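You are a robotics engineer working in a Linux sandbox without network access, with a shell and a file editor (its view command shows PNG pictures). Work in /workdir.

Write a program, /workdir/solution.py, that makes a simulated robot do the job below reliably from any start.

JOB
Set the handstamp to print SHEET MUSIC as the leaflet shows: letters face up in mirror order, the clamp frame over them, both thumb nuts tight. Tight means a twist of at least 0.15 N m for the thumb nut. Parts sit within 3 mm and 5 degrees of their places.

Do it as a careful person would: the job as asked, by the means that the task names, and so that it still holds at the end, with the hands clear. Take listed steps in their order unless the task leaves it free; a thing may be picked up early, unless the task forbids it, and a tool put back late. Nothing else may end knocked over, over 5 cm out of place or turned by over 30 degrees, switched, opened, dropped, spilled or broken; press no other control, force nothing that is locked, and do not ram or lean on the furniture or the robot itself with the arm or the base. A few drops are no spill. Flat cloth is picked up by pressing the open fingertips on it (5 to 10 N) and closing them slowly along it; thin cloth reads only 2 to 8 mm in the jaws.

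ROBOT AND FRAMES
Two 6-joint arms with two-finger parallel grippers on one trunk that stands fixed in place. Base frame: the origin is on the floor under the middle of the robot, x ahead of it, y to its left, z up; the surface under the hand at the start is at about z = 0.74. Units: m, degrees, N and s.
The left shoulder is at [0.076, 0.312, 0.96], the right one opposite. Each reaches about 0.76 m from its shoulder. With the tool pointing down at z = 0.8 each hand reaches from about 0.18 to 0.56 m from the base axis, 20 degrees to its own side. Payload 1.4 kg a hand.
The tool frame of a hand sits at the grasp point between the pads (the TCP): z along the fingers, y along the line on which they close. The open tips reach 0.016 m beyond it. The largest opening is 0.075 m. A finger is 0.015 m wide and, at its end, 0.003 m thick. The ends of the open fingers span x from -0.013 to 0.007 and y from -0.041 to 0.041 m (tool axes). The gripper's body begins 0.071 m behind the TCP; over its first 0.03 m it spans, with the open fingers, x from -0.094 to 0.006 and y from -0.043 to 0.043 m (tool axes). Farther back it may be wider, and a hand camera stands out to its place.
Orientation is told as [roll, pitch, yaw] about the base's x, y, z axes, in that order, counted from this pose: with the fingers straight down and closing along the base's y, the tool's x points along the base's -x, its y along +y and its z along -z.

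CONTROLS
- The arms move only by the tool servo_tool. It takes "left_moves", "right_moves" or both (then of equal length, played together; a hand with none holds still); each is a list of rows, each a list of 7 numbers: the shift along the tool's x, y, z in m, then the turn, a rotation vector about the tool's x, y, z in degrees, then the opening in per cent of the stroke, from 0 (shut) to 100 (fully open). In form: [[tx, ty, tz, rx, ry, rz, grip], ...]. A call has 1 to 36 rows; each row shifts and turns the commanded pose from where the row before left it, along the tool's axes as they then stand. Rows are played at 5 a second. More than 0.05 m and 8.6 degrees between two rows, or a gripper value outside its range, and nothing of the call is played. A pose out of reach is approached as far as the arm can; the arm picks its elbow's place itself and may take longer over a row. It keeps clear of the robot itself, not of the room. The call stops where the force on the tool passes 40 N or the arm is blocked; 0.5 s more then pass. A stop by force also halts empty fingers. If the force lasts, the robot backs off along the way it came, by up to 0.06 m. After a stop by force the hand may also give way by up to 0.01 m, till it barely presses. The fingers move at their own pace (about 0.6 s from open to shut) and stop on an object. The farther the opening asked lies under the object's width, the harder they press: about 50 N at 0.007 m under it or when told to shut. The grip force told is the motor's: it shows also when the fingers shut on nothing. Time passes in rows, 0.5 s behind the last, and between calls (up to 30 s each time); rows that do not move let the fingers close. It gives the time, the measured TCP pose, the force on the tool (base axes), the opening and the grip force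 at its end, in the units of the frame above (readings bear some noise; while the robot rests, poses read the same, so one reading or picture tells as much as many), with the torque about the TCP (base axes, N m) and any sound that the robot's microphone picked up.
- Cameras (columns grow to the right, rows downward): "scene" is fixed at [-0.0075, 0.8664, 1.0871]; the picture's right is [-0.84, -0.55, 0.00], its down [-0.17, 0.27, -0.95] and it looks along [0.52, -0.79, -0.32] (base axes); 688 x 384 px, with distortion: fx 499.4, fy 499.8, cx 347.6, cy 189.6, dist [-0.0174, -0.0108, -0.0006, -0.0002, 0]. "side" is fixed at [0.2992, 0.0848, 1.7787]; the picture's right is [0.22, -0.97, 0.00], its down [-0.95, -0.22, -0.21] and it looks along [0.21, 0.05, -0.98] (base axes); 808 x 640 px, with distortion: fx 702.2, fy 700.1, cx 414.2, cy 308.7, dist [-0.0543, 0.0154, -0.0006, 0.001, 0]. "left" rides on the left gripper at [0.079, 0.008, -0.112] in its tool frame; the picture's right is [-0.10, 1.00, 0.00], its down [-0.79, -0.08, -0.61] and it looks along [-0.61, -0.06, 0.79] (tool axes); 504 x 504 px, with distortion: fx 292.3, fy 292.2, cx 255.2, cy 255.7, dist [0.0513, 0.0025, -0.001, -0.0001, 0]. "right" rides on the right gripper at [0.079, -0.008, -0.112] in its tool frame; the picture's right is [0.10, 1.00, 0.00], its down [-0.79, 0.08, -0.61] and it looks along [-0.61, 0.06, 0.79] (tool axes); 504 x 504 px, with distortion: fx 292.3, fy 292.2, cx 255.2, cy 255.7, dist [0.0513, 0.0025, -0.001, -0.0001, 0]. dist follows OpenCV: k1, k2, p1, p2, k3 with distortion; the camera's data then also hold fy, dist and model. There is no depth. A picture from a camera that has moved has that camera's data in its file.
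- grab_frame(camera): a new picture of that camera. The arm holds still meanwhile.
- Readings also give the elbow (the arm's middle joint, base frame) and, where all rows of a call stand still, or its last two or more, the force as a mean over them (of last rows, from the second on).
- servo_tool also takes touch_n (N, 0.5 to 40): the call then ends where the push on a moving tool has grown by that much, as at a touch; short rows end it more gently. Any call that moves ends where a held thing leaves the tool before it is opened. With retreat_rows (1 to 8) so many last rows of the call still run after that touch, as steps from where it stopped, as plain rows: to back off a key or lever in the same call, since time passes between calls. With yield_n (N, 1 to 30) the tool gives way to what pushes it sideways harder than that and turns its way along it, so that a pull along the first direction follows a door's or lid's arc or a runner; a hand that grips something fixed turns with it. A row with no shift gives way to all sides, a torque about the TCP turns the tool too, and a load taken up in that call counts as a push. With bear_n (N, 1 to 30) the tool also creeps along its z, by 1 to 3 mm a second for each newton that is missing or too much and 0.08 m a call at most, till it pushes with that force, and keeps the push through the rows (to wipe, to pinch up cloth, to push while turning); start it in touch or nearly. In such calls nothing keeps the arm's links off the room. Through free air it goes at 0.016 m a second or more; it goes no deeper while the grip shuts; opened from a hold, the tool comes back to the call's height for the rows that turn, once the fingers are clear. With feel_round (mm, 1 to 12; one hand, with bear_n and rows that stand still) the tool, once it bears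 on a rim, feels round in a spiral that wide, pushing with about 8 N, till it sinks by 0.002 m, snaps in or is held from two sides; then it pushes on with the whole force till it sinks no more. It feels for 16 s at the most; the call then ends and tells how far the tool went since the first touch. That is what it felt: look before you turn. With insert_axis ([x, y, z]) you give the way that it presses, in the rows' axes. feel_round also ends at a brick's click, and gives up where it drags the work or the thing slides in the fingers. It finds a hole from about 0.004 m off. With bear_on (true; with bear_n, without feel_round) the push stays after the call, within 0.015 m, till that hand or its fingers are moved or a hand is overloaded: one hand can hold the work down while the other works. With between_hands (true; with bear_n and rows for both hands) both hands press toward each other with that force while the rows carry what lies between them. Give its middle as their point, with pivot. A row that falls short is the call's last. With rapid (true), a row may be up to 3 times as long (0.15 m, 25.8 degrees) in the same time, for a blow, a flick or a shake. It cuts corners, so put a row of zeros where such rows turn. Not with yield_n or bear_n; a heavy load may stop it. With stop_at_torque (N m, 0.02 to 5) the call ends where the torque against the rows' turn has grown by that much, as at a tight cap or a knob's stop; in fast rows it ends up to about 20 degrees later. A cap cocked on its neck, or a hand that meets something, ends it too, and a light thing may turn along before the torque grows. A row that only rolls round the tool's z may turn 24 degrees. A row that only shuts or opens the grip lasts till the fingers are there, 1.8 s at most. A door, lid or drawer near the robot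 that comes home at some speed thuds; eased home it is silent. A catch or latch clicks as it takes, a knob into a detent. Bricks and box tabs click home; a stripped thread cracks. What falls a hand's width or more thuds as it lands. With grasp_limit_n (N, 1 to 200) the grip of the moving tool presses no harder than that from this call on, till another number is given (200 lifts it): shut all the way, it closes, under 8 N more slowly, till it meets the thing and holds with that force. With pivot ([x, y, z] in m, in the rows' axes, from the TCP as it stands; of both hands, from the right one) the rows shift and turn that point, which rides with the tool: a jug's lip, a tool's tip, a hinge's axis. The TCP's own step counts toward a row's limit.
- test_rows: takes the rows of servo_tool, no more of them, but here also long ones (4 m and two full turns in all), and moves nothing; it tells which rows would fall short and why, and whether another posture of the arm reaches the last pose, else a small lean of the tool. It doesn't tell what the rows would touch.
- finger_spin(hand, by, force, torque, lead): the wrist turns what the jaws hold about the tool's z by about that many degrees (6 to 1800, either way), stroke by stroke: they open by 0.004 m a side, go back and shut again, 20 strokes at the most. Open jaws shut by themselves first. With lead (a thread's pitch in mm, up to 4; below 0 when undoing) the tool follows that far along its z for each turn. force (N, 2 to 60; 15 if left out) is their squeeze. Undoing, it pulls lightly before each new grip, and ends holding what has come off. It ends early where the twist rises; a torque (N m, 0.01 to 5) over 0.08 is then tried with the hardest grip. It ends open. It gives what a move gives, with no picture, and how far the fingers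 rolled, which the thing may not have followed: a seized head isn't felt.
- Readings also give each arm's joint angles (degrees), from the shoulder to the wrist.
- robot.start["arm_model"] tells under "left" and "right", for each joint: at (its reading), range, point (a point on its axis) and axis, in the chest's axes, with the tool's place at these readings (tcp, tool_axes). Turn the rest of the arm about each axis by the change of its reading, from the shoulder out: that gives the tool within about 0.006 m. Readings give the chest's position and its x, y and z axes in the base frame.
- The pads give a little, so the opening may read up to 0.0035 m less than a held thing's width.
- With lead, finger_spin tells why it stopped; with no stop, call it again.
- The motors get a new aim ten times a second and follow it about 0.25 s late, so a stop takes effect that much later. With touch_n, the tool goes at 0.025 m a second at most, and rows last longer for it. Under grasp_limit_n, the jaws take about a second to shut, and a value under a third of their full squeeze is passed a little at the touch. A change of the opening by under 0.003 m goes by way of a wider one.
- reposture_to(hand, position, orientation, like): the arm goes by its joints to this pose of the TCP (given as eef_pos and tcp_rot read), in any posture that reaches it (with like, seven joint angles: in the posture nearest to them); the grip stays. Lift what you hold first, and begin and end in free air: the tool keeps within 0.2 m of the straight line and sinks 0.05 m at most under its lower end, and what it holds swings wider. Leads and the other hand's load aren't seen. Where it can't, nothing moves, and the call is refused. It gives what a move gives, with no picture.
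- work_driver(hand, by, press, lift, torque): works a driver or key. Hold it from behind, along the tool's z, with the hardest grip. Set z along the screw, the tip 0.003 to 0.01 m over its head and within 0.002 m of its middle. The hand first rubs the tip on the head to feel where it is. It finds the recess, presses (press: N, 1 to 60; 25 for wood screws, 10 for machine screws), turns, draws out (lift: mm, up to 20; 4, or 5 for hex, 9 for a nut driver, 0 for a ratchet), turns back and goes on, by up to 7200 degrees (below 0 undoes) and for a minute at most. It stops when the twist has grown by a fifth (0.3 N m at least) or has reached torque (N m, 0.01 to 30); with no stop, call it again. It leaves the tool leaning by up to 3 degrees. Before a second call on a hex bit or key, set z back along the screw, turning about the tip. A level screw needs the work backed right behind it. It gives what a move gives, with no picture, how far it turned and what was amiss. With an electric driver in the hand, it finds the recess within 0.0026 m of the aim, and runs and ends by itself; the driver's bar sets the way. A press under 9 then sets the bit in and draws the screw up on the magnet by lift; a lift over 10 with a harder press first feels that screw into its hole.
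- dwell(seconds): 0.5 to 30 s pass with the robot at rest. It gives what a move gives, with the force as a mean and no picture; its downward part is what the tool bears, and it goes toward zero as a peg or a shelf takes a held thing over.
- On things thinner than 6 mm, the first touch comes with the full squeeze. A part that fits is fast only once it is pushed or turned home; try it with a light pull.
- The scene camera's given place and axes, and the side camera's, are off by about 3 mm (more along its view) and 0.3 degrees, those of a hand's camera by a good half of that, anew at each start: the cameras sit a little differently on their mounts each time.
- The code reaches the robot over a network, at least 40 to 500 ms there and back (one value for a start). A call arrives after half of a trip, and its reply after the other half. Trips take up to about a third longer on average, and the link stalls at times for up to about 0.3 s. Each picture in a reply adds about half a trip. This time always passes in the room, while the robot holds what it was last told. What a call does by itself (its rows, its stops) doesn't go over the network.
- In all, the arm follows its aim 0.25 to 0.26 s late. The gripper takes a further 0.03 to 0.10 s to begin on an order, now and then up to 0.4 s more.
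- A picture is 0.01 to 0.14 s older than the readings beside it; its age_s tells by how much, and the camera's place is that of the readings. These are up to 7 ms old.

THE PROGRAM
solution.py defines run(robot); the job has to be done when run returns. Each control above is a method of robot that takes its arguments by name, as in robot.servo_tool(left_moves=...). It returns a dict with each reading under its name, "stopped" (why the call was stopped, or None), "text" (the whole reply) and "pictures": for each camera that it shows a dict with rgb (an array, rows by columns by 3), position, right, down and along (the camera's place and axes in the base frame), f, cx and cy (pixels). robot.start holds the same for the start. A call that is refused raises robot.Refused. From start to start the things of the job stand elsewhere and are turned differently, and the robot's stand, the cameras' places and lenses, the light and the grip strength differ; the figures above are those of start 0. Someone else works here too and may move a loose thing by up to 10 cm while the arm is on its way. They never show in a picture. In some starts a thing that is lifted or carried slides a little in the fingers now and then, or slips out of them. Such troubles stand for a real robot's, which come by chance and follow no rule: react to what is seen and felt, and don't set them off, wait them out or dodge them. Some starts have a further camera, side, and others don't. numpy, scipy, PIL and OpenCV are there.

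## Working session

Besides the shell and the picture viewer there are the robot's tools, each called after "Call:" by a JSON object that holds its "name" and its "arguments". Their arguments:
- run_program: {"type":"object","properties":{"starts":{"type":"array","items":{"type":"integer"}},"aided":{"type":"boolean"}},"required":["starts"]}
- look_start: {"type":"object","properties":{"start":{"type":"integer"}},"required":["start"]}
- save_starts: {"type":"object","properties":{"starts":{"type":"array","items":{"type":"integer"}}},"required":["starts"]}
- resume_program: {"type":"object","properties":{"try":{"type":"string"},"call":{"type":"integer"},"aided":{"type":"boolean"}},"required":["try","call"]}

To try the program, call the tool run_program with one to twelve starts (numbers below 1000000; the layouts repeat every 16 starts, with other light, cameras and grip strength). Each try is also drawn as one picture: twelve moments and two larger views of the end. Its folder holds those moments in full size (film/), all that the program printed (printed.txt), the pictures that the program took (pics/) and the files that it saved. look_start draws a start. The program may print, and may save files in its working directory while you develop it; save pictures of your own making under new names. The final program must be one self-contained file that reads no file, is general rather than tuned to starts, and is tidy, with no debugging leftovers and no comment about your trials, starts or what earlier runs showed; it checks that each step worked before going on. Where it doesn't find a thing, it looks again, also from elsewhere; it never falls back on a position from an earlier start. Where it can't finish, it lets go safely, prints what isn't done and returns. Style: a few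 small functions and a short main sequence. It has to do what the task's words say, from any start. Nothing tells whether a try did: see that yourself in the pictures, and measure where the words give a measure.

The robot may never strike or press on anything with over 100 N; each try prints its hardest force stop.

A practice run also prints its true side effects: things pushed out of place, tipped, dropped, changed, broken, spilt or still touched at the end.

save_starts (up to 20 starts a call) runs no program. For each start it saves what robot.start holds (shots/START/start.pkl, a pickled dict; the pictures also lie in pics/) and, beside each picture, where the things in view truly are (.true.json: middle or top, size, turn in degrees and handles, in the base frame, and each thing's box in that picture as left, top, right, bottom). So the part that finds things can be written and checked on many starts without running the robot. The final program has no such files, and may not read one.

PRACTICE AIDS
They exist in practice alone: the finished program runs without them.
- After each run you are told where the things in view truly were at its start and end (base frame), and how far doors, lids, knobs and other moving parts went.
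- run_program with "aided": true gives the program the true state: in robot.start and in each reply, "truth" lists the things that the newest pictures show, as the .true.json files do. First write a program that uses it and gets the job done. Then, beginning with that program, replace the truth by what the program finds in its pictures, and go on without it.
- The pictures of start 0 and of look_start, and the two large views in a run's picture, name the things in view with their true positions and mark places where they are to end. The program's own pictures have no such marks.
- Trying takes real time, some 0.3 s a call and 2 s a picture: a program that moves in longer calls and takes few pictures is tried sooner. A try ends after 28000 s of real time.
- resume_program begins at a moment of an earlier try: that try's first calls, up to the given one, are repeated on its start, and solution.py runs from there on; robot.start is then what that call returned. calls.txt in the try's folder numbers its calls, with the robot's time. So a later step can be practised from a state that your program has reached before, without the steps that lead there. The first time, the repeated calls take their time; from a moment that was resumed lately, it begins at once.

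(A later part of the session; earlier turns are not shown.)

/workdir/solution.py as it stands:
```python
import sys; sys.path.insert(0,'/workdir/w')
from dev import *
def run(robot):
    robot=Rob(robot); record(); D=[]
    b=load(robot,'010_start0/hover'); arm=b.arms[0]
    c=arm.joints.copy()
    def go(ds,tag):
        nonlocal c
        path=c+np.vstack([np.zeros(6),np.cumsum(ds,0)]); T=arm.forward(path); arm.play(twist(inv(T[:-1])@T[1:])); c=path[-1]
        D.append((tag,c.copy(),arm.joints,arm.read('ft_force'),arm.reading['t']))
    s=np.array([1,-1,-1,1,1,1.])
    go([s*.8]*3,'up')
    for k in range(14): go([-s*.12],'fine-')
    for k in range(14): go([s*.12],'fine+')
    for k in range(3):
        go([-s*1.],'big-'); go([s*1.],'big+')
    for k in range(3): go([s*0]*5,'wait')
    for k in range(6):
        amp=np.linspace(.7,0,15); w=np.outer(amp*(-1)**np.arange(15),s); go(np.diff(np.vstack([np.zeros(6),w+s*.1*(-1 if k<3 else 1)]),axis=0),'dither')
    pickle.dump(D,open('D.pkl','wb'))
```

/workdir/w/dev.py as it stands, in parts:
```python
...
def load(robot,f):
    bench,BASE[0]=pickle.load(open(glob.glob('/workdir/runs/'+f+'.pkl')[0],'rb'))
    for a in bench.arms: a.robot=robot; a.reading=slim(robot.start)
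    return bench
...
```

```bash
cd /workdir/w; cat src/40_vision.py src/50_bench.py
```

```text
# ------------------------------------------------------------------------------------------ vision

# Outline of a finger in the tool frame: x, z, and the finger's thickness there.
FINGER = np.array([(7, -50, 25), (7, -13, 7), (7, 16, 2.5), (-6, 16, 2.5), (-30, -10, 6),
                   (-50, -28, 8), (-75, -43, 8), (-97, -50, 25)])
# For each colour, the range of its hue (0 red, 90 yellow) and of its saturation.
TINTS = np.array([(52, 70, 0.2, 0.8), (-18, 25, 0.16, 9), (65, 100, 0.5, 9), (20, 58, 0.07, 9),
                  (140, 195, 0.09, 0.4), (-999, 999, -9, 0.13)], np.float32)


class View:
    """A picture from a hand's camera, with the camera's pose and a map for each colour."""

    def __init__(self, arm, picture):
        self.arm, self.joints, self.lens = arm, arm.joints, {k: picture[k] for k in ("f", "fy", "cx", "cy", "dist")}
        self.pose = arm.tool @ arm.camera()
        rgb = picture["rgb"].astype(np.float32)
        grey = rgb[390:470, 170:340].mean((0, 1))           # the gripper's body
        self.rgb = cv2.GaussianBlur(rgb * grey[1] / grey, (0, 0), 0.6)
        red, blue = (np.log((self.rgb[..., k] + 2) / (self.rgb[..., 1] + 2)) for k in (0, 2))
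        hue, saturation = (np.degrees(np.arctan2(-blue, red)) + 90) % 360 - 90, np.hypot(red, blue)
        self.colours = np.clip([np.minimum(np.minimum(hue - a, b - hue) / 4, np.minimum(saturation - c, d - saturation) / 0.05)
                                for a, b, c, d in TINTS], -1, 1)
        self.colours[TYPE] = np.maximum(self.colours[TYPE], np.minimum(self.colours[METAL], 0.1))
        self.clear = self.beside_hand(arm)
        self.colours *= self.clear

    def beside_hand(self, arm):
        mask = np.ones(self.rgb.shape[:2], np.uint8)
        mask[338:] = 0
        for side in (1, -1):
            for piece in (FINGER[1:5], FINGER[[0, 1, 4, 5, 6, 7]]):
                points = [(x, side * (arm.opening / 2 + k * thick), z) for x, z, thick in piece for k in (0, 1)]
                pixels = self.pixels(carry(inv(arm.camera()), np.array(points)))
                cv2.fillConvexPoly(mask, cv2.convexHull(pixels.round().astype(np.int32)), 0)
        return cv2.erode(mask, np.ones((5, 5)), borderValue=0)

    def pixels(self, points):
        """Where points, given in the camera's frame, show."""
        flat = np.clip(points[..., :2] / np.maximum(points[..., 2:], 1), -2, 2)
        square = (flat ** 2).sum(-1, keepdims=True)
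        k1, k2, p1, p2, _ = self.lens["dist"]
        bent = flat * (1 + square * (k1 + square * k2) + 2 * flat @ [[p2], [p1]]) + square * (p2, p1)
        return bent * (self.lens["f"], self.lens["fy"]) + (self.lens["cx"], self.lens["cy"])

    def project(self, points, place=np.eye(4)):
        return self.pixels(carry(inv(self.pose) @ place, points))

    def point_at(self, pixel, height):
        """The point at this height that shows at a pixel."""
        matrix = np.array([[self.lens["f"], 0, self.lens["cx"]], [0, self.lens["fy"], self.lens["cy"]], Z])
        flat = cv2.undistortPoints(np.array([[pixel]], float), matrix, np.array(self.lens["dist"]))[0, 0]
        ray = self.pose[:3, :3] @ (*flat, 1)
        return self.pose[:3, 3] + ray * (height - self.pose[2, 3]) / min(ray[2], -0.05)

    def sees(self, pixels):
        index = np.clip(pixels.round().astype(int), 0, len(self.clear) - 1)
        return self.clear[index[..., 1], index[..., 0]] > 0

    def shows(self, points, around):
        """Whether points are in the picture and hidden neither by the hand nor by any (shape, pose)."""
        shown = self.sees(self.project(points))
        for shape, place in around:
            local, eye = carry(inv(place), points), (inv(place) @ self.pose)[:3, 3]
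            near = shown & (length(local) < shape.radius + 50)
            shown[near] = ~shape.hides(local[near], eye)
        return shown

    def outline(self, shape, place, margin=0):
        """The mask of a shape, widened by a margin in mm."""
        mask = np.zeros_like(self.clear)
        corners = grid((-1, 1), (-1, 1), (-1, 1))
        for solid in shape.solids:
            rim = np.array([row[0] for row in solid.edges(9)]) if isinstance(solid, Rod) else solid.middle + solid.half * corners
            points = carry(inv(self.pose) @ place, rim + margin * np.sign(rim - solid.middle))
            cv2.fillConvexPoly(mask, cv2.convexHull(self.pixels(points).round().astype(np.int32)), 1)
        return mask > 0

    def match(self, shape, places, colours):
        """For each pose, the area in pixels that shows the shape's colours, less the area that does not."""
        in_camera = inv(self.pose) @ places
        points = carry(in_camera, shape.patch)
        facing = -(shape.normal @ np.swapaxes(in_camera[..., :3, :3], -1, -2) * points).sum(-1)
        index = np.clip(self.pixels(points).round().astype(int), 0, len(self.clear) - 1)
        areas = np.maximum(facing, 0) / np.maximum(points[..., 2], 30) ** 3
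        return (areas * colours[shape.colour, index[..., 1], index[..., 0]]).sum(-1) * self.lens["f"] ** 2

    def find_edges(self, pixels, normals, reach):
        """The way along each normal to the nearest clear edge, and that edge's strength from 0 to 1."""
        steps = np.arange(-reach - 1, reach + 1.01, 0.5)
        profile = 0
        for aside in (-1, 0, 1):
            at = pixels[:, None] + steps[:, None] * normals[:, None] + aside * normals[:, None, ::-1] * (1, -1)
            profile = profile + cv2.remap(self.rgb, at.astype(np.float32), None, cv2.INTER_LINEAR) / 3
        slope = length(profile[:, 2:] - profile[:, :-2])
        before, peak, after = slope[:, :-2], slope[:, 1:-1], slope[:, 2:]
        merit = ((peak >= before) & (peak > after)) * np.minimum(peak, 25) * np.exp(-(steps[2:-2] / reach) ** 2)
        best = np.arange(len(pixels)), merit.argmax(1)
        between = (before - after)[best] / np.minimum((before - 2 * peak + after)[best], -1e-6) / 4
        return steps[2:-2][best[1]] + np.clip(between, -0.5, 0.5), np.clip((peak[best] - 3) / 10, 0, 1) * (merit[best] > 0)


@dataclass
class Fit:
    pose: np.ndarray
    change: np.ndarray      # from the starting pose, in units of the spread
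    support: float          # share of the edges that were found
    information: np.ndarray


def seek(view, shape, start, spread, colours=None, rounds=7):
    """The change of a pose, within about the spread (a 6 x 6 matrix), that fits the colours best."""
    colours = view.colours if colours is None else colours
    mean, scatter = np.zeros(6), np.eye(6)
    for _ in range(rounds):
        tries = np.vstack([mean, RANDOM.multivariate_normal(mean, scatter, 120)])
        scores = view.match(shape, nudged(start, tries @ spread.T), colours)
        order = np.argsort(0.003 * abs(scores.max()) * (tries ** 2).sum(1) - scores)
        mean, scatter = tries[order[:15]].mean(0), 0.8 * np.cov(tries[order[:15]].T) + 0.2 * scatter
    return mean, scores[0]


def fit_edges(view, edge, along, start, spread, change, reaches):
    """Draws points on edges to the edges in the picture, seeking less far each time."""
    place = nudged(start, spread @ change)
    for reach in reaches:
        pixels = view.project(edge, place)
        normals = unit(view.project(edge + 0.1 * along, place) - pixels)[:, ::-1] * (1, -1)
        offsets, strength = view.find_edges(pixels, normals, reach)
        slopes = ((view.project(edge, nudged(place, 0.01 * np.eye(6))) - pixels) * normals).sum(-1).T / 0.01
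        step = np.zeros(6)
        for _ in range(5):
            errors = offsets - slopes @ spread @ step
            weights = strength / (1 + (4 * errors / reach) ** 2)
            information = slopes.T * weights @ slopes
            step = np.linalg.solve(spread.T @ information @ spread + np.eye(6),
                                   spread.T @ slopes.T @ (weights * offsets) - change)
        change = change + step
        place = nudged(start, spread @ change)
    return Fit(place, change, np.mean(strength * np.exp(-(errors / 0.7) ** 2)), information)


def refine(view, shapes, start, spread, change=np.zeros(6), around=(), reaches=(4, 3, 2, 1.5)):
    """Fits the visible edges of shapes that share a pose; around lists (shape, pose) of what may hide them."""
    edge, along = (np.vstack([getattr(s, key) for s in shapes]) for key in ("edge", "along"))
    place = nudged(start, spread @ change)
    shown = view.shows(carry(place, edge), [(s, place) for s in shapes] + list(around))
    if shown.sum() < 12:
        return Fit(place, change, 0, np.zeros((6, 6)))
    return fit_edges(view, edge[shown], along[shown], start, spread, change, reaches)


def find_fingertips(view):
    """Where the camera sits on the hand, as a change of its drawn place; from the open fingers' outline."""
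    corners = np.array([(7, 51.9, -30), (7, 44.5, -12.4), (7, 39.7, 14.5), (6.3, 37.3, 14.5), (-5.4, 37.5, 16), (-30, 38.5, -10)])
    pieces = [(a + (b - a) * t, unit(b - a)) for a, b, count in zip(corners, corners[1:], (10, 14, 3, 5, 14))
              for t in np.arange(1, count + 1) / (count + 1)]
    edge, along = np.moveaxis(np.vstack([pieces, np.multiply(pieces, (1, -1, 1))]), 1, 0)
    drawn = CAMERA_PLACE[view.arm.name]
    fit = fit_edges(view, edge, along, view.pose @ inv(drawn), spread_of([0.4] * 3 + [5] * 3), np.zeros(6), (10, 8, 5, 3, 2, 1.5))
    return twist(inv(drawn) @ inv(fit.pose) @ view.pose)


def arc(middle, radii, start, end):
    angles = np.radians(np.linspace(start, end, 12))
    return list(np.add(middle, np.stack([np.cos(angles), np.sin(angles)], 1) * radii))


# The strokes of the mirrored letters on a block's top, whose x runs to the letter's head.
GLYPHS = {"T": [[(6, -4.5), (6, 4.5)], [(6, 0), (-5.5, 0)]],
          "I": [[(6, -2), (6, 2)], [(6, 0), (-6, 0)], [(-6, -2), (-6, 2)]],
          "H": [[(5.7, 4.5), (-5.7, 4.5)], [(5.7, -4.5), (-5.7, -4.5)], [(0, 4.5), (0, -4.5)]],
          "E": [[(6, 4), (6, -4.2), (-6, -4.2), (-6, 4)], [(0, -4.2), (0, 2.2)]],
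          "M": [[(-5.7, 5), (5.7, 5), (-1.5, 0), (5.7, -5), (-5.7, -5)]],
          "U": [[(5.5, 4.5)] + arc((-1.5, 0), (4.5, 4.5), 90, 270) + [(5.5, -4.5)]],
          "C": [arc((0, 0), (6, 5.2), 140, 400)],
          "S": [arc((3, 0), (3, 4.3), 60, -170) + arc((-3, 0), (3, 4.3), 10, 240)]}
SYMMETRIC = "HIS"


def read_letter(view, place):
    """The letter on a block, the block's pose turned to the letter's head, and how sure the reading is."""
    ticks = np.arange(-40, 41) / 4
    rgb = cv2.remap(view.rgb, view.project(grid(ticks, ticks, (18,)), place).reshape(81, 81, 2).astype(np.float32),
                    None, cv2.INTER_LINEAR)
    red = np.clip((rgb[..., 0] - 1.5 * rgb[..., 1] + 0.5 * rgb[..., 2]) / (rgb[..., 0] + 20), 0, 0.4)
    scores = []
    for letter, strokes in GLYPHS.items():
        glyph = np.zeros((65, 65), np.uint8)
        cv2.polylines(glyph, [np.round(np.fliplr(s) * 4 + 32).astype(np.int32) for s in strokes], False, 255, 8)
        glyph = cv2.GaussianBlur(glyph.astype(np.float32), (0, 0), 2)
        scores += [(cv2.matchTemplate(red, np.rot90(glyph, k).copy(), cv2.TM_CCOEFF_NORMED).max(), letter, 90 * k)
                   for k in range(2 if letter in SYMMETRIC else 4)]
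    (best, letter, turn), (second, _, _) = sorted(scores, reverse=True)[:2]
    return letter, place @ turned(Z, turn), min(best - 0.6, 2 * (best - second))


def spread_of(sizes, axes=np.eye(3)):
    """How far a pose may be off: three turns and three shifts along the given axes."""
    return np.kron(np.eye(2), axes) * sizes


# ------------------------------------------------------------------------------------------- bench

SAFE_Z = 60                             # the hand travels with its lowest point above this
DOWN = turned(Y, 180)                   # the tool pointing down, its camera towards the robot
RESTING = {BLOCK: [shifted(18 * Z), pose(90 * X, 9 * Z), pose(97.4 * Y, 9.7 * Z), pose(180 * X, 19 * Z)],
           NUT: [shifted(10.25 * Z)]}   # how a loose part can lie on level ground


@dataclass(eq=False)
class Part:
    shape: Shape
    pose: np.ndarray
    letter: str = None
    done: bool = False

    @property
    def at(self):
        return self.pose[:3, 3]


def ground(points):
    return np.where(BOARD.distance(points * (1, 1, 0)) <= 0, 0, TABLE_Z)


def hand_points(opening):
    """Points along the hand's edges, in the tool frame."""
    outline = np.vstack([np.linspace(a, b, int(length(a - b) / (4 if max(a[1], b[1]) > 0 else 9)) + 2)[:-1]
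                         for a, b in zip(FINGER, np.roll(FINGER, -1, 0))])
    fingers = [(x, side * (opening / 2 + k * thick), z) for x, z, thick in outline for side in (1, -1) for k in (0, 1)]
    return np.vstack([fingers, grid(np.linspace(-95, 6, 6), np.linspace(-43, 43, 5), (-66,)),
                      grid((-95, 6), (-50, 50), (-100,)), grid((-80, -8), (-35, 35), (-190,)),
                      [(x, y, z) for x, z in ((70, -118), (88, -104), (103, -119)) for y in (-22, 0, 22)]])


def lowest(arm, tools):
    """Height of the lowest point of the hand and of what it holds."""
    points = hand_points(arm.opening)
    if arm.load:
        points = np.vstack([points, carry(arm.in_hand, arm.load.shape.edge[::5])])
    return carry(tools, points)[..., 2].min(-1)


def inside_area(points):
    """How far points keep from what may stand around the work: the leaflet behind, things aside."""
    x, y, z = np.moveaxis(points, -1, 0)
    return np.minimum(222 + 0.4 * np.minimum(z, 250) - x, np.maximum(490 - np.abs(y), z - 135))


def travel(arm, joints):
    """Goes to joint readings on a way that keeps the hand high."""
    start = arm.joints
    floor = min(SAFE_Z, lowest(arm, arm.tool_at(np.array([start, joints]))).min()) - 4
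    for rise in (0, 4, 8, 14, 22, 32):
        lift = np.array([0, -rise, 0.6 * rise, 0.4 * rise, 0, 0])
        way = [np.clip(q, *JOINT_RANGE.T) for q in (start + lift, joints + lift)] * (rise > 0) + [joints]
        tools = arm.tool_at(np.vstack([np.linspace(a, b, 15) for a, b in zip([start] + way, way)]))
        if lowest(arm, tools).min() >= floor and inside_area(carry(tools, hand_points(75))).min() > -10:
            break
    if arm.follow(way):
        raise Trouble(f"the {arm.name} arm was stopped on its way")


def park(arm):
    if length(arm.joints - PARKED) > 15:
        travel(arm, PARKED)


PARKED = np.array([-40, 0, 95, 85, 90, -40])
VIEWPOINTS = combos(turned(Z, np.arange(0, 360, 15)), turned(Y, (-50, -40, -30, -20, -10, 0, 10, 20, 30)),
                    turned(X, (-30, -15, 0, 15, 30)), DOWN)


def viewpoints(arm, target, distance):
    """Joint readings from which the tool points at a target, and how far off upright each sight line is."""
    tools = combos(shifted(target), VIEWPOINTS, shifted(-distance * Z))
    joints, room = arm.solve(tools)
    tools, joints = tools[room > 6], joints[room > 6]
    points = carry(tools, hand_points(75)[::3])
    free = (points[..., 2].min(-1) > SAFE_Z) & (inside_area(points).min(-1) > 10)
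    free &= np.abs(joints[:, 4] - 90) < 60
    return joints[free], angle_between((tools[free] @ arm.camera())[:, :3, 3] - target, Z)


class Bench:
    """What is known of the parts, and the ways of looking that keep it up to date."""

    def __init__(self, robot):
        self.arms = [Arm(robot, "left"), Arm(robot, "right")]
        self.frame = Part(FRAME, shifted((102, 0, 17)))
        self.parts = []
        for arm in self.arms:
            arm.stand = shifted((-500, 0, -747)) @ arm.stand

    def things(self, but=None):
        """(shape, pose) of all that stands on the board or the table."""
        held = [arm.load for arm in self.arms] + [but]
        return [(MOUNT, np.eye(4)), (REST, np.eye(4))] + [(p.shape, p.pose) for p in [self.frame] + self.parts if p not in held]

    def go(self, arm, joints):
        """Brings one arm to joint readings, with the other out of its way."""
        park(self.arms[arm is self.arms[0]])
        travel(arm, joints)

    def look(self, arm):
        """Takes a picture; where the mount or the board shows, the arm learns from it."""
        view = View(arm, arm.robot.grab_frame(camera=arm.name)["pictures"][arm.name])
        if len(arm.camera_shifts) < 9 and arm.grip == 75:
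            arm.camera_shifts.append(find_fingertips(view))
            view.pose = arm.tool @ arm.camera()
        if arm.sightings:
            self.register(view)
        return view

    def register(self, view):
        arm, doubt = view.arm, max(1, 5 - len(view.arm.sightings))
        around = self.things()[1:] + ([(arm.load.shape, arm.tool @ arm.in_hand)] if arm.load else [])
        fit = fit_mount(view, np.eye(4), doubt * np.array([0.5, 0.5, 0.5, 3, 3, 3]), around)
        view.bench = fit
        if fit.support > 0.35:
            in_camera = inv(view.pose) @ fit.pose
            arm.learn(view.joints, in_camera, fit.information / 4)
            view.pose = arm.tool @ arm.camera()
            fit.pose = view.pose @ in_camera

    def look_at(self, arm, target, distance, unlike=()):
        """Looks down on a target, from near where the arm is or else unlike some joint readings."""
        joints, slant = viewpoints(arm, np.array(target, float), distance)
        if not len(joints):
            return None
        cost = slant + 0.08 * length(joints - arm.joints)
        if len(unlike):
            cost = np.maximum(slant, 35) - 0.5 * np.minimum(length(joints[:, None] - unlike).min(1), 90)
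        self.go(arm, joints[cost.argmin()])
        return self.look(arm)

    def find_mount(self, arm):
        """Puts the bench frame where the arm's camera finds the mount."""
        targets = [np.array([x, y, 0.0]) for x in (0, -150, 120) for y in (0, 200 * arm.side, -200 * arm.side)]
        for _ in range(14):
            view = self.look_at(arm, targets.pop(0), 220) if targets else None
            spot = view and brown_spot(view)
            if spot is None:
                continue
            fit = fit_mount(view, shifted(spot * (1, 1, 0)), [3, 3, 20, 25, 25, 12])
            if fit.support > 0.4 and view.sees(view.project(MOUNT.edge, fit.pose)).mean() > 0.9:
                level = pose(twist(fit.pose)[:3] * Z, fit.pose[:3, 3] * (1, 1, 0))
                for other in self.arms:
                    other.stand = other.stand if other.sightings else inv(level) @ other.stand
                return arm.learn(view.joints, inv(view.pose) @ fit.pose, fit.information / 4)
            targets.insert(0, spot + RANDOM.normal(0, 15, 3) * (1, 1, 0))
        raise Trouble("the mount was not found")

    def calibrate(self, arm):
        """Looks at the mount from many postures, so that the arm learns its faults."""
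        self.find_mount(arm)
        for distance in (220, 200, 180, 150, 200, 120, 160, 100, 130):
            self.look_at(arm, (0, 30 * arm.side, MOUNT_Z), distance, [s[0] for s in arm.sightings])
        if len(arm.sightings) < 5:
            raise Trouble(f"the {arm.name} camera did not see the mount often enough")

    def unexplained(self, view, but=None):
        """The colour maps without what is known to stand there."""
        known = [view.outline(shape, place, 3) for shape, place in self.things(but)]
        return view.colours * ~np.any(known, 0)

    def notice(self, view):
        """Forgets loose parts that are gone from their places and adds those that newly show."""
        for part in [p for p in self.parts if not p.done and p is not view.arm.load]:
            others = self.things(part)
            if view.shows(carry(part.pose, part.shape.edge[::7]), others).mean() > 0.9:
                if (view.colours[[WOOD, TYPE, BRASS]].max(0) > 0.5)[view.outline(part.shape, part.pose)].mean() < 0.1:
                    self.parts.remove(part)
        colours = self.unexplained(view)
        for patch in patches(view, colours):
            for _ in range(4):
                part = fit_loose(view, patch, colours, self.things())
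                if part is None or any(length(part.at - other.at) < 16 for other in self.parts):
                    break
                self.parts.append(part)
                identify(view, part)
                rest = ~view.outline(part.shape, part.pose, 3)
                colours, patch = colours * rest, patch & rest

    def refit(self, view, part):
        """Corrects a loose part's pose from a view and reads its letter; tells whether it showed."""
        around = self.things(part)
        fit = fit_resting(view, part.shape, part.pose, self.unexplained(view, part), around)
        shown = view.shows(carry(fit.pose, part.shape.edge), around).mean()
        area = view.match(part.shape, fit.pose, view.colours) / view.match(part.shape, fit.pose, np.ones_like(view.colours))
        if shown < 0.6 or fit.support < 0.35 or area < 0.25:
            return False
        part.pose = fit.pose
        identify(view, part)
        return True

    def examine(self, part):
        """Looks closely at a block, from several sides if need be, to read it; forgets it if it is not there."""
        tried, found = [], False
        for distance in (80, 110, 150):
            for arm in sorted(self.arms, key=lambda a: length(a.stand[:3, 3] - part.at)):
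                if view := self.look_at(arm, part.at, distance, tried):
                    tried.append(view.joints)
                    found |= self.refit(view, part)
                    self.notice(view)
                    break
            if part not in self.parts or found and (part.letter or not upright(part.pose)):
                return
        if not found:
            self.parts.remove(part)

    def survey(self, centre=(0, 0, 0), radius=600, enough=lambda: False):
        """Looks over the table, from the centre outward, until all is seen or enough has been found."""
        unseen = grid(np.arange(-270, 211, 40), np.arange(-440, 441, 40), (10.0,))
        unseen = unseen[length(unseen - centre) < radius]
        for arm in sorted(self.arms, key=lambda a: length(a.tool[:3, 3] - centre)):
            while not enough() and (own := unseen[arm.side * (unseen[:, 1] - self.midline) >= 0]).size:
                first = own[length(own - centre).argmin()]
                target = own[length((own - first) * (1.5, 1, 1)) < 200].mean(0)
                view = self.look_at(arm, target, 200) or self.look_at(arm, target, 280)
                seen = length(unseen - target) < 45
                if view:
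                    self.notice(view)
                    seen |= plain_in(view, unseen)
                unseen = unseen[~seen]

    @property
    def midline(self):
        return np.mean([arm.stand[1, 3] for arm in self.arms])


def plain_in(view, points):
    """Whether parts at these points would show whole, near enough and from high enough."""
    rays = view.pose[:3, 3] - points
    around = points[:, None] + 25 * np.vstack([np.eye(3), -np.eye(3)])
    return view.sees(view.project(around)).all(-1) & (length(rays) < 430) & (angle_between(rays, Z) < 48)


def patches(view, colours):
    """Masks of the small warm-coloured patches that stand free in the picture."""
    warm = (colours[[WOOD, TYPE, BRASS, BROWN]].max(0) > 0.3).astype(np.uint8)
    count, labels, stats, middles = cv2.connectedComponentsWithStats(cv2.morphologyEx(warm, cv2.MORPH_CLOSE, np.ones((5, 5))))
    rim = cv2.erode(view.clear, np.ones((5, 5)), borderValue=0) == 0
    for k in np.nonzero(stats[1:, 4] > 40)[0] + 1:
        point = view.point_at(middles[k], 8)
        distance, patch = length(point - view.pose[:3, 3]), labels == k
        small = stats[k, 2:4].max() * distance / view.lens["f"] < 150
        if small and rim[patch].sum() < np.sqrt(stats[k, 4]) and distance < 460 and point[0] < 235 and abs(point[1]) < 560:
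            yield patch


def identify(view, part):
    if part.shape is BLOCK and angle_between(view.pose[:3, 3] - part.at, part.pose[:3, 2]) < 62:
        letter, place, sureness = read_letter(view, part.pose)
        if sureness > 0.12:
            part.letter, part.pose = letter, place


def fit_loose(view, patch, colours, around):
    """The part, lying in one of its ways, that best explains the thick of a patch."""
    depth = cv2.distanceTransform(patch.astype(np.uint8), cv2.DIST_L2, 5)
    pixel = np.unravel_index(depth.argmax(), depth.shape)[::-1]
    point, found = view.point_at(pixel, 8), []
    if depth.max() * length(point - view.pose[:3, 3]) < 3.5 * view.lens["f"]:
        return None
    core = depth > 0.4 * depth.max()
    brass = (colours[BRASS][core] > 0).mean()
    ways = [(shape, rest) for shape, rests in RESTING.items() for rest in rests if (brass > 0.15 if shape is NUT else brass < 0.6)]
    for shape, rest in ways:
        spots = shifted(grid(*[np.arange(-16, 17, 4)] * 2, (0,)) + point * (1, 1, 0))
        spots[:, 2, 3] = ground(spots[:, :3, 3])
        places = combos(spots, turned(Z, np.arange(0, 360 if shape is BLOCK else 1, 20)), rest)
        best = places[view.match(shape, places, colours).argmax()]
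        for start in nudged(best, np.outer(RIVAL_TURNS[upright(rest)] if shape is BLOCK else [0], np.eye(6)[2])):
            fit = fit_resting(view, shape, start, colours, around)
            found.append((view.match(shape, fit.pose, colours), fit.support, Part(shape, fit.pose)))
    most = max(max(area for area, _, _ in found), 1)
    area, support, part = max(found, key=lambda f: f[0] / most + f[1])
    whole = view.match(part.shape, part.pose, np.ones_like(colours))
    return part if area > 0.25 * whole and support > 0.3 else None


def fit_resting(view, shape, start, colours, around, doubt=5):
    """Fits a part that rests on the ground; a nut may lean on the board's edge."""
    leans = shape is NUT and abs(BOARD.solids[0].excess(start[:3, 3])[:2].max()) < 16
    tilt = 25 if leans else 0.7
    spread = spread_of([tilt, tilt, 12 if shape is BLOCK else 0.1, doubt, doubt, 2])
    return refine(view, [shape], start, spread, seek(view, shape, start, spread, colours)[0], around, (3, 2, 1.5, 1.5))


def upright(place):
    return bool(place[2, 2] > 0.8)


RIVAL_TURNS = {True: [0, 90], False: [0, 180]}


def fit_mount(view, start, sizes, around=()):
    """Fits the outer edges first, since one pocket is easily taken for the next."""
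    spread, best = spread_of(sizes), None
    for attempt in range(4):
        guess = seek(view, SLAB, start, spread, rounds=10)[0] if attempt or sizes[3] > 3 else np.zeros(6)
        guess = refine(view, [SLAB, BOARD], start, spread, guess, around, (10, 8, 6, 4, 3)).change
        fit = refine(view, [MOUNT, BOARD], start, spread, guess, around, (3, 2, 1.5, 1.5))
        best = fit if best is None or fit.support > best.support else best
        if best.support > 0.6 or best.support == 0:
            break
    return best


def brown_spot(view):
    """The middle of the largest brown patch within the green board."""
    green = cv2.morphologyEx((view.colours[GREEN] > 0.5).astype(np.uint8), cv2.MORPH_OPEN, np.ones((9, 9)))
    if green.sum() < 2000:
        return None
    board = cv2.fillConvexPoly(np.zeros_like(green), cv2.convexHull(cv2.findNonZero(green)), 1)
    brown = cv2.morphologyEx(board * (view.colours[BROWN] > 0), cv2.MORPH_OPEN, np.ones((5, 5)))
    count, _, stats, middles = cv2.connectedComponentsWithStats(brown)
    return view.point_at(middles[1 + stats[1:, 4].argmax()], MOUNT_Z) if count > 1 else None
```

```bash
cd /workdir/w; cat src/60_plan.py src/70_handling.py; cat build.py ed.py
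```

```text
# ---------------------------------------------------------------------------------------- planning

TIP = np.array([0, 0, 16])
NEVER = 1e6


def pinches(at, turns, tilts, depths):
    """Tool poses whose fingertips reach some depths past a point of a part."""
    return combos(shifted(at), turned(Z, turns), turned(Y, tilts), DOWN, shifted(np.outer(depths, Z) - TIP))


def clearance(tools, opening, things):
    """The least gap between the hand and the table, the board and the things, for each tool pose."""
    local = hand_points(opening)
    points = carry(tools, local)
    gaps = np.minimum(points[..., 2] - TABLE_Z, inside_area(points) + 15)
    low = points[..., 2] < SAFE_Z + 10
    points, low_gaps = points[low], gaps[low]
    for shape, place in [(BOARD, np.eye(4))] + list(things):
        near = length(points - place[:3, 3]) < shape.radius + 15
        shape = SLAB if shape is MOUNT else shape
        low_gaps[near] = np.minimum(low_gaps[near], shape.distance(carry(inv(place), points[near])))
    gaps[low] = low_gaps
    return (gaps - 0.025 * length(local - TIP)).min(-1)


def way_out(tools):
    """The steepest direction in which the fingers slide off what they held."""
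    across = tools[..., :3, 1]
    return unit(Z - across[..., 2:] * across)


def raised(tools, way):
    return shifted(np.asarray(way)[..., None] * way_out(tools)) @ tools


def effort(arm, tools, openings, things):
    """What it costs to bring the tool to each pose, with these openings: high if cramped, slanted or far."""
    cost = np.full(len(tools), NEVER)
    slant = angle_between(tools[:, :3, 2], -Z)
    index = np.nonzero(slant < 62)[0]
    room = np.minimum(arm.solve(tools[index])[1], arm.solve(raised(tools[index], 50))[1] + 4)
    index, room = index[room > 4], room[room > 4]
    gap = np.min([clearance(tools[index], opening, things) for opening in openings], 0) if len(index) else room
    cost[index] = np.where(gap > 0.5, (slant[index] / 30) ** 2 + 5 / np.clip(gap, 0.5, 8) + 12 / np.minimum(room, 25), NEVER)
    return cost


class Grasps:
    """The ways to hold a kind of part: tool poses in the part's frame, each with a width and a cost."""

    def __init__(self, shape, width, tools, cost):
        fingers = hand_points(width + 1)
        free = shape.distance(carry(tools, fingers)).min(-1) > 0
        self.shape, self.width, self.tools, self.cost = shape, width, tools[free], np.resize(cost, len(tools))[free]


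GRASPS = {BLOCK: Grasps(BLOCK, 18, pinches((0, 0, 6), (0, 90, 180, 270), np.arange(-142.5, 143, 7.5), (9, 6, 3)), (0, 0.5, 2)),
          NUT: Grasps(NUT, 26, pinches((0, 0, 0), np.arange(0, 360, 15), np.arange(-50, 51, 10), (6, 4)), (0, 0.5)),
          FRAME: Grasps(FRAME, 28, np.vstack([pinches((0, y, 0), (90, 270), np.arange(-45, 46, 7.5), (7, 5))
                                              for y in (78, -78)]), (0, 0.5))}


def skewed(tools, angles):
    """Each tool pose rolled about its fingertips by each angle, so that the closing line slopes."""
    return combos(tools, shifted(0.6 * TIP), turned(X, angles), shifted(-0.6 * TIP))


def pick_options(bench, arm, part):
    """For each grasp of a part, the cheapest tool pose to pick it up with, and its cost."""
    grasps, skews = GRASPS[part.shape], np.array([0, 8, -8, 16, -16, 24, -24, 32, -32, 40, -40])
    tools = skewed(part.pose @ grasps.tools, skews)
    cost = effort(arm, tools, [grasps.width + PICK_GAP], bench.things()).reshape(-1, len(skews)) + (skews / 12) ** 2
    cost += NEVER * (np.abs((part.pose @ grasps.tools)[:, 2:3, 1]) > 0.55)
    best = cost.argmin(1)
    return tools.reshape(-1, len(skews), 4, 4)[np.arange(len(best)), best], cost.min(1) + grasps.cost


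PICK_GAP = 20


def put_options(bench, arm, part, places, grasps, skews):
    """For each place and grasp, the cheapest tool pose to put a part there, and its cost."""
    width, skews = GRASPS[part.shape].width, np.array(skews)
    straight = combos(places, grasps)
    tools = skewed(straight, skews)
    cost = effort(arm, tools, [width - 2, width + 8], bench.things(part)).reshape(-1, len(skews)) + np.abs(skews) / 2
    cost += NEVER * (np.abs(straight[:, 2:3, 1]) > 0.3)
    tools = tools.reshape(-1, len(skews), 4, 4)[np.arange(len(cost)), cost.argmin(1)]
    return tools.reshape(len(places), -1, 4, 4), cost.min(1).reshape(len(places), -1)


def free_places(bench, part):
    """Poses in which a part can be set down for a while, at roomy spots that lie well apart."""
    spots = grid(np.arange(-230, 131, 20), np.arange(-320, 321, 20), (0.0,))
    room = np.min([np.min([s.distance(carry(inv(place), spots + 10 * Z)) for s in shape.solids], 0)
                   for shape, place in bench.things(part)], 0)
    edge = np.abs(BOARD.solids[0].excess(spots)[:, :2].max(-1))
    reach = np.sort([length((spots - arm.stand[:3, 3])[:, :2]) for arm in bench.arms], 0)
    merit = np.minimum(room, 75) - 0.1 * np.abs(reach[0] - 390) - 0.15 * np.maximum(reach[1] - 480, 0)
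    merit[(edge < 22) | (room < 40)], chosen = -NEVER, []
    while len(chosen) < 7 and merit.max() > -NEVER:
        chosen.append(spots[merit.argmax()])
        merit[length(spots - chosen[-1]) < 90] = -NEVER
    rests = RESTING[part.shape]
    if part.shape is BLOCK:
        rests = rests[:1] if upright(part.pose) else combos(rests[:3], turned(Z, (0, 180)))[[0, 2, 3, 4, 5]]
    return combos(shifted(chosen + np.outer(ground(np.array(chosen)), Z)),
                  turned(Z, np.arange(0, 360 if part.shape is BLOCK else 1, 30)), rests)


class Route:
    """The cheapest ways to bring a part to one of its goals, with stops on the table to grasp it anew."""
    STOP = 12

    def __init__(self, bench, part, goals, skews):
        self.bench, self.part, self.goals, self.skews = bench, part, goals, skews
        self.grasps, self.stops = GRASPS[part.shape], None
        self.onward = [put_options(bench, arm, part, goals, self.grasps.tools, skews)[1].min(0) for arm in bench.arms]

    def allow_stops(self):
        if self.stops is not None or self.part.shape is FRAME:
            return
        self.stops = free_places(self.bench, self.part)
        holds = [put_options(self.bench, arm, self.part, self.stops, self.grasps.tools, [0])[1] for arm in self.bench.arms]
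        for _ in range(3):
            self.from_stop = self.STOP + np.min([(h + o + self.grasps.cost).min(1) for h, o in zip(holds, self.onward)], 0)
            self.onward = [np.minimum(o, (h + self.from_stop[:, None]).min(0)) for h, o in zip(holds, self.onward)]

    def first_pick(self):
        """The arm, the tool pose and the grasp to pick the part up with."""
        tools, costs = zip(*[pick_options(self.bench, arm, self.part) for arm in self.bench.arms])
        if np.add(costs, self.onward).min() > self.STOP + 6:
            self.allow_stops()
        total = np.add(costs, self.onward)
        which, grasp = np.unravel_index(total.argmin(), total.shape)
        self.cost = total.min()
        if total.min() >= NEVER:
            raise Trouble("no way to reach it")
        return self.bench.arms[which], tools[which][grasp], self.grasps.tools[grasp]

    def next_place(self, arm):
        """For the part as it lies in the hand: the tool pose to put it down with, and the goal if that is one."""
        grasp = inv(arm.in_hand)[None]
        tools, cost = put_options(self.bench, arm, self.part, self.goals, grasp, self.skews)
        if cost.min() > 2 * self.STOP:
            self.allow_stops()
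            if self.stops is not None:
                stop_tools, stop_cost = put_options(self.bench, arm, self.part, self.stops, grasp, [0, 8, -8])
                stop_cost = stop_cost[:, 0] + np.minimum(self.from_stop, NEVER / 2)
                if stop_cost.min() < min(cost.min(), NEVER):
                    return stop_tools[stop_cost.argmin(), 0], None
        if cost.min() >= NEVER:
            raise Trouble("no place to put it")
        return tools[cost.argmin(), 0], self.goals[cost.argmin()]


def pocket_goals(letter, at):
    return combos(shifted((*at, POCKET_Z + 18)), turned(Z, (0, 180) if letter in SYMMETRIC else (0,)))


# ---------------------------------------------------------------------------------------- handling

class Lost(Trouble):
    """The part is not where it was thought to be."""


def above(arm, tool):
    """The tool pose drawn out far enough to travel."""
    return raised(tool, max(SAFE_Z - lowest(arm, tool), 35) / way_out(tool)[2])


def lower(arm, tool, pause=22):
    """Comes down to a tool pose, making good the arm's lag shortly before."""
    stopped = arm.move(raised(tool, pause))
    if not stopped:
        arm.settle(raised(tool, pause))
        stopped = arm.move(tool, 8)
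    if stopped:
        raise Trouble("the hand met something on its way down")
    arm.settle(tool, 1.5, 1)


def holding(arm):
    width = GRASPS[arm.load.shape].width
    return width - 5 < arm.opening < width + 4


def check_hold(bench, arm):
    """Looks how the part lies in the fingers; gives the view."""
    if not holding(arm):
        raise Lost("it is not in the fingers")
    view, shape = bench.look(arm), arm.load.shape
    start, best = arm.tool @ arm.in_hand, None
    spread = spread_of([4, 10, 3, 4, 1, 4], arm.tool[:3, :3])
    for attempt in range(4):
        guess = seek(view, shape, start, spread)[0] if attempt else np.zeros(6)
        fit = refine(view, [shape], start, spread, guess)
        best = fit if best is None or fit.support > best.support else best
        if attempt and best.support > 0.6:
            break
    if best.support < 0.3:
        raise Trouble("it does not lie well in the fingers")
    arm.in_hand, view.held = inv(arm.tool) @ best.pose, best
    return view


def pick(bench, route):
    """Picks the route's part up after a last look at it; gives the arm that holds it."""
    part = route.part
    arm, tool, grasp = route.first_pick()
    planned = part.pose
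    bench.go(arm, arm.solve(above(arm, tool))[0])
    view = bench.look(arm)
    if not bench.refit(view, part):
        raise Lost("it is not where it was")
    bench.notice(view)
    change = twist(inv(planned) @ part.pose)
    if length(change[:3]) > 12 or length(change[3:]) > 10:
        raise Trouble("it lies otherwise than it did")
    arm.grip = GRASPS[part.shape].width + PICK_GAP
    lower(arm, part.pose @ inv(planned) @ tool)
    arm.open_to(0)
    arm.load, arm.in_hand = part, inv(grasp)
    if not holding(arm):
        raise Lost("the fingers did not close on it")
    arm.move(above(arm, arm.tool), 12)
    check_hold(bench, arm)
    return arm


def release(arm):
    """Opens the fingers a little and draws them off."""
    part = arm.load
    part.pose, arm.load = arm.tool @ arm.in_hand, None
    arm.open_to(GRASPS[part.shape].width + 9)
    arm.move(above(arm, arm.tool), 12)
    arm.open_to(75)


import glob,sys
src=''.join(open(f).read() for f in sorted(glob.glob('/workdir/w/src/*.py'))).rstrip()+'\n'
open('/workdir/w/lib.py','w').write(src)
if 'final' in sys.argv: open('/workdir/solution.py','w').write(src)
print(len(src.splitlines()),'lines')
def sub(f,a,b):
    f='/workdir/w/'+f; s=open(f).read(); assert s.count(a)==1,(f,s.count(a),a); open(f,'w').write(s.replace(a,b))
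def between(f,a,b,new):
    f='/workdir/w/'+f; s=open(f).read(); assert s.count(a)==1,(f,s.count(a),a); i=s.index(a); j=s.index(b,i+len(a)) if b else len(s); open(f,'w').write(s[:i]+new+s[j:])
```

```bash
cd /workdir/w; cat > t26.py <<'E'
import pickle,numpy as np
np.set_printoptions(precision=2,suppress=True,linewidth=170)
D=pickle.load(open('../runs/011_start0/D.pkl','rb'))
c0=D[0][1]; q0=D[0][2]
for tag,c,q,f,t in D: print(f'{tag:7s}',c-c0,q-q0,q-c,f,t)
E
python3 t26.py
```

```text
up      [0. 0. 0. 0. 0. 0.] [0. 0. 0. 0. 0. 0.] [-0.43  1.16 -0.57  0.21 -0.39 -0.61] [ 0.1  0.6 -4. ] 201.1
fine-   [-0.12  0.12  0.12 -0.12 -0.12 -0.12] [-0.04  0.1  -0.09 -0.01 -0.   -0.04] [-0.35  1.14 -0.78  0.32 -0.27 -0.53] [ 1.1 -0.9 -0.2] 201.9
fine-   [-0.24  0.24  0.24 -0.24 -0.24 -0.24] [-0.01 -0.02  0.12 -0.32 -0.01 -0.01] [-0.21  0.9  -0.69  0.13 -0.16 -0.38] [10.8 -3.6  0.8] 202.8
fine-   [-0.36  0.36  0.36 -0.36 -0.36 -0.36] [-0.13 -0.03  0.08 -0.09 -0.1  -0.12] [-0.2   0.77 -0.84  0.48 -0.13 -0.37] [ 8.4 -3.1  0.8] 203.8
fine-   [-0.48  0.48  0.48 -0.48 -0.48 -0.48] [-0.3  -0.03  0.15 -0.16 -0.09 -0.1 ] [-0.26  0.65 -0.89  0.53 -0.01 -0.23] [ 9.5 -3.7  0.9] 204.6
fine-   [-0.6  0.6  0.6 -0.6 -0.6 -0.6] [-0.16 -0.04  0.71 -0.67 -0.   -0.06] [ 0.01  0.52 -0.45  0.14  0.21 -0.07] [ 2.9 -1.5  1.2] 205.4
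fine-   [-0.72  0.72  0.72 -0.72 -0.72 -0.72] [-0.41  0.25  0.27 -0.23 -0.35 -0.11] [-0.13  0.69 -1.01  0.7  -0.02  0.  ] [-9.4  3.9 -0.6] 206.3
fine-   [-0.84  0.84  0.84 -0.84 -0.84 -0.84] [-0.44  0.18  0.34 -0.46 -0.36 -0.23] [-0.03  0.5  -1.06  0.6   0.09  0.  ] [ 7.1 -2.5  1.4] 207.1
fine-   [-0.96  0.96  0.96 -0.96 -0.96 -0.96] [-0.49  0.29  0.28 -0.48 -0.27 -0.18] [ 0.04  0.5  -1.24  0.7   0.3   0.17] [-2.  -0.5  0.2] 207.9
fine-   [-1.08  1.08  1.08 -1.08 -1.08 -1.08] [-0.64  0.5   0.2  -0.5  -0.54 -0.23] [ 0.01  0.58 -1.44  0.8   0.15  0.24] [ 0.  -0.6  1.1] 208.8
fine-   [-1.2  1.2  1.2 -1.2 -1.2 -1.2] [-0.79  0.46  0.88 -0.98 -0.72 -0.69] [-0.03  0.42 -0.89  0.44  0.09 -0.09] [-10.3   2.3  -1.3] 209.6
fine-   [-1.32  1.32  1.32 -1.32 -1.32 -1.32] [-0.88  0.54  0.99 -1.16 -0.95 -0.77] [ 0.01  0.38 -0.9   0.37 -0.02 -0.05] [-0.9 -0.4 -0.7] 210.4
fine-   [-1.44  1.44  1.44 -1.44 -1.44 -1.44] [-1.06  0.61  1.11 -1.31 -0.86 -0.85] [-0.05  0.33 -0.89  0.34  0.19 -0.02] [ 0.8 -0.1  1. ] 211.3
fine-   [-1.56  1.56  1.56 -1.56 -1.56 -1.56] [-1.15  0.63  1.5  -1.66 -0.99 -0.94] [-0.03  0.23 -0.62  0.11  0.18  0.01] [-6.   2.6  0.1] 212.1
fine-   [-1.68  1.68  1.68 -1.68 -1.68 -1.68] [-1.28  0.69  1.61 -1.74 -1.04 -1.07] [-0.04  0.17 -0.63  0.15  0.25 -0.  ] [-2.2 -0.5  0.3] 212.9
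fine+   [-1.56  1.56  1.56 -1.56 -1.56 -1.56] [-1.09  0.73  1.4  -1.58 -1.03 -0.98] [ 0.04  0.33 -0.72  0.2   0.14 -0.03] [ 3.1 -0.9 -0.5] 213.8
fine+   [-1.44  1.44  1.44 -1.44 -1.44 -1.44] [-1.26  0.88  1.07 -1.3  -1.07 -1.06] [-0.25  0.6  -0.93  0.36 -0.02 -0.22] [-10.4   2.5  -1.7] 214.6
fine+   [-1.32  1.32  1.32 -1.32 -1.32 -1.32] [-1.27  0.73  1.1  -1.27 -1.03 -1.07] [-0.39  0.57 -0.78  0.26 -0.1  -0.35] [ 8.9 -3.5  0.9] 215.4
fine+   [-1.2  1.2  1.2 -1.2 -1.2 -1.2] [-1.01  0.78  1.06 -1.15 -0.98 -1.  ] [-0.24  0.74 -0.71  0.27 -0.17 -0.41] [-1.5  0.9 -1.2] 216.3
fine+   [-1.08  1.08  1.08 -1.08 -1.08 -1.08] [-1.04  0.77  0.79 -0.9  -1.07 -1.03] [-0.39  0.85 -0.86  0.39 -0.38 -0.56] [ 2.4  0.6 -0.4] 217.1
fine+   [-0.96  0.96  0.96 -0.96 -0.96 -0.96] [-0.94  0.8   0.76 -0.92 -0.85 -0.94] [-0.41  1.   -0.77  0.25 -0.28 -0.59] [-0.9  0.8 -0.6] 217.9
fine+   [-0.84  0.84  0.84 -0.84 -0.84 -0.84] [-0.81  0.71  0.65 -0.73 -0.84 -0.8 ] [-0.4   1.03 -0.75  0.33 -0.39 -0.57] [-1.1  0.2 -0.9] 218.8
fine+   [-0.72  0.72  0.72 -0.72 -0.72 -0.72] [-0.64  0.77  0.34 -0.4  -0.88 -0.64] [-0.35  1.22 -0.94  0.54 -0.55 -0.53] [-0.5  1.  -1.8] 219.6
fine+   [-0.6  0.6  0.6 -0.6 -0.6 -0.6] [-0.45  0.2   0.94 -0.93 -0.55 -0.64] [-0.28  0.76 -0.22 -0.12 -0.34 -0.65] [-0.1  0.6 -0.7] 220.4
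fine+   [-0.48  0.48  0.48 -0.48 -0.48 -0.48] [-0.46  0.18  0.93 -0.9  -0.55 -0.65] [-0.41  0.86 -0.12 -0.2  -0.46 -0.78] [ 2.7 -0.2 -0.8] 221.3
fine+   [-0.36  0.36  0.36 -0.36 -0.36 -0.36] [-0.3   0.02  0.95 -0.9  -0.59 -0.39] [-0.38  0.82  0.03 -0.32 -0.62 -0.64] [ 1.6  0.1 -1.3] 222.1
fine+   [-0.24  0.24  0.24 -0.24 -0.24 -0.24] [-0.27  0.05  0.76 -0.6  -0.54 -0.36] [-0.46  0.97 -0.05 -0.15 -0.69 -0.73] [ 0.1  0.9 -1.2] 223.0
fine+   [-0.12  0.12  0.12 -0.12 -0.12 -0.12] [-0.17 -0.26  0.63 -0.51 -0.04  0.24] [-0.48  0.78 -0.05 -0.17 -0.31 -0.25] [10.1 -3.3 -0.6] 223.8
fine+   [0. 0. 0. 0. 0. 0.] [ 0.01 -0.23  0.5  -0.4  -0.04  0.21] [-0.42  0.93 -0.07 -0.18 -0.43 -0.39] [ 0.5  0.1 -1.2] 224.6
big-    [-1.  1.  1. -1. -1. -1.] [-0.69 -0.09  1.45 -1.29 -0.59 -0.38] [-0.12  0.07 -0.11 -0.07  0.02  0.01] [-7.3  1.6 -1.1] 225.8
big+    [0. 0. 0. 0. 0. 0.] [ 0.01 -0.33  0.5  -0.03  0.06  0.21] [-0.42  0.83 -0.07  0.18 -0.33 -0.4 ] [ 5.4 -0.8 -1.3] 226.7
big-    [-1.  1.  1. -1. -1. -1.] [-0.62 -0.06  1.01 -1.2  -0.56 -0.4 ] [-0.05  0.11 -0.55  0.02  0.05 -0.01] [-8.1  2.7 -0.6] 227.5
big+    [0. 0. 0. 0. 0. 0.] [-0.05 -0.08 -0.03 -0.17  0.13  0.15] [-0.48  1.08 -0.59  0.05 -0.26 -0.45] [-5.9  3.  -1.3] 228.3
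big-    [-1.  1.  1. -1. -1. -1.] [-0.51  0.39  0.12 -0.66 -0.6  -0.39] [ 0.06  0.55 -1.45  0.56  0.01  0.01] [-4.   0.7  1.5] 229.2
big+    [0. 0. 0. 0. 0. 0.] [ 0.13  0.    0.02 -0.07  0.14  0.23] [-0.3   1.16 -0.55  0.15 -0.25 -0.38] [ 2.9  1.4 -1.5] 230.0
wait    [0. 0. 0. 0. 0. 0.] [ 0.12  0.    0.04 -0.14  0.05  0.22] [-0.32  1.16 -0.52  0.07 -0.34 -0.39] [-0.3  0.6 -1.2] 231.7
wait    [0. 0. 0. 0. 0. 0.] [ 0.11  0.03 -0.02 -0.1   0.05  0.21] [-0.32  1.19 -0.59  0.12 -0.34 -0.4 ] [ 1.2  0.8 -1.2] 233.3
wait    [0. 0. 0. 0. 0. 0.] [ 0.13  0.01 -0.02 -0.08  0.05  0.13] [-0.31  1.17 -0.59  0.13 -0.34 -0.48] [ 1.4  0.  -1.2] 235.0
dither  [-0.1  0.1  0.1 -0.1 -0.1 -0.1] [ 0.19 -0.74  0.45 -0.26  0.26  0.29] [-0.15  0.32 -0.22  0.06 -0.03 -0.22] [ 0.8 -1.3  0.7] 238.6
dither  [-0.2  0.2  0.2 -0.2 -0.2 -0.2] [-0.05 -0.33 -0.15 -0.   -0.1   0.16] [-0.29  0.63 -0.92  0.41 -0.29 -0.25] [-0.2  0.8  1. ] 242.2
dither  [-0.3  0.3  0.3 -0.3 -0.3 -0.3] [ 0.04 -0.49  0.26 -0.22 -0.02 -0.05] [-0.1   0.37 -0.6   0.3  -0.11 -0.36] [-2.3  0.3 -1. ] 245.9
dither  [-0.2  0.2  0.2 -0.2 -0.2 -0.2] [ 0.02 -0.49  0.37 -0.28  0.08  0.12] [-0.22  0.47 -0.4   0.13 -0.11 -0.29] [0.1 1.2 0.5] 249.5
dither  [-0.1  0.1  0.1 -0.1 -0.1 -0.1] [ 0.16 -0.47  0.05 -0.16  0.17  0.26] [-0.18  0.59 -0.62  0.15 -0.12 -0.24] [ 0.8 -0.7  0.2] 253.2
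dither  [0. 0. 0. 0. 0. 0.] [ 0.25 -0.91  0.39 -0.17  0.21  0.36] [-0.18  0.25 -0.17  0.05 -0.18 -0.25] [-9.9  3.1 -1.7] 256.8
```

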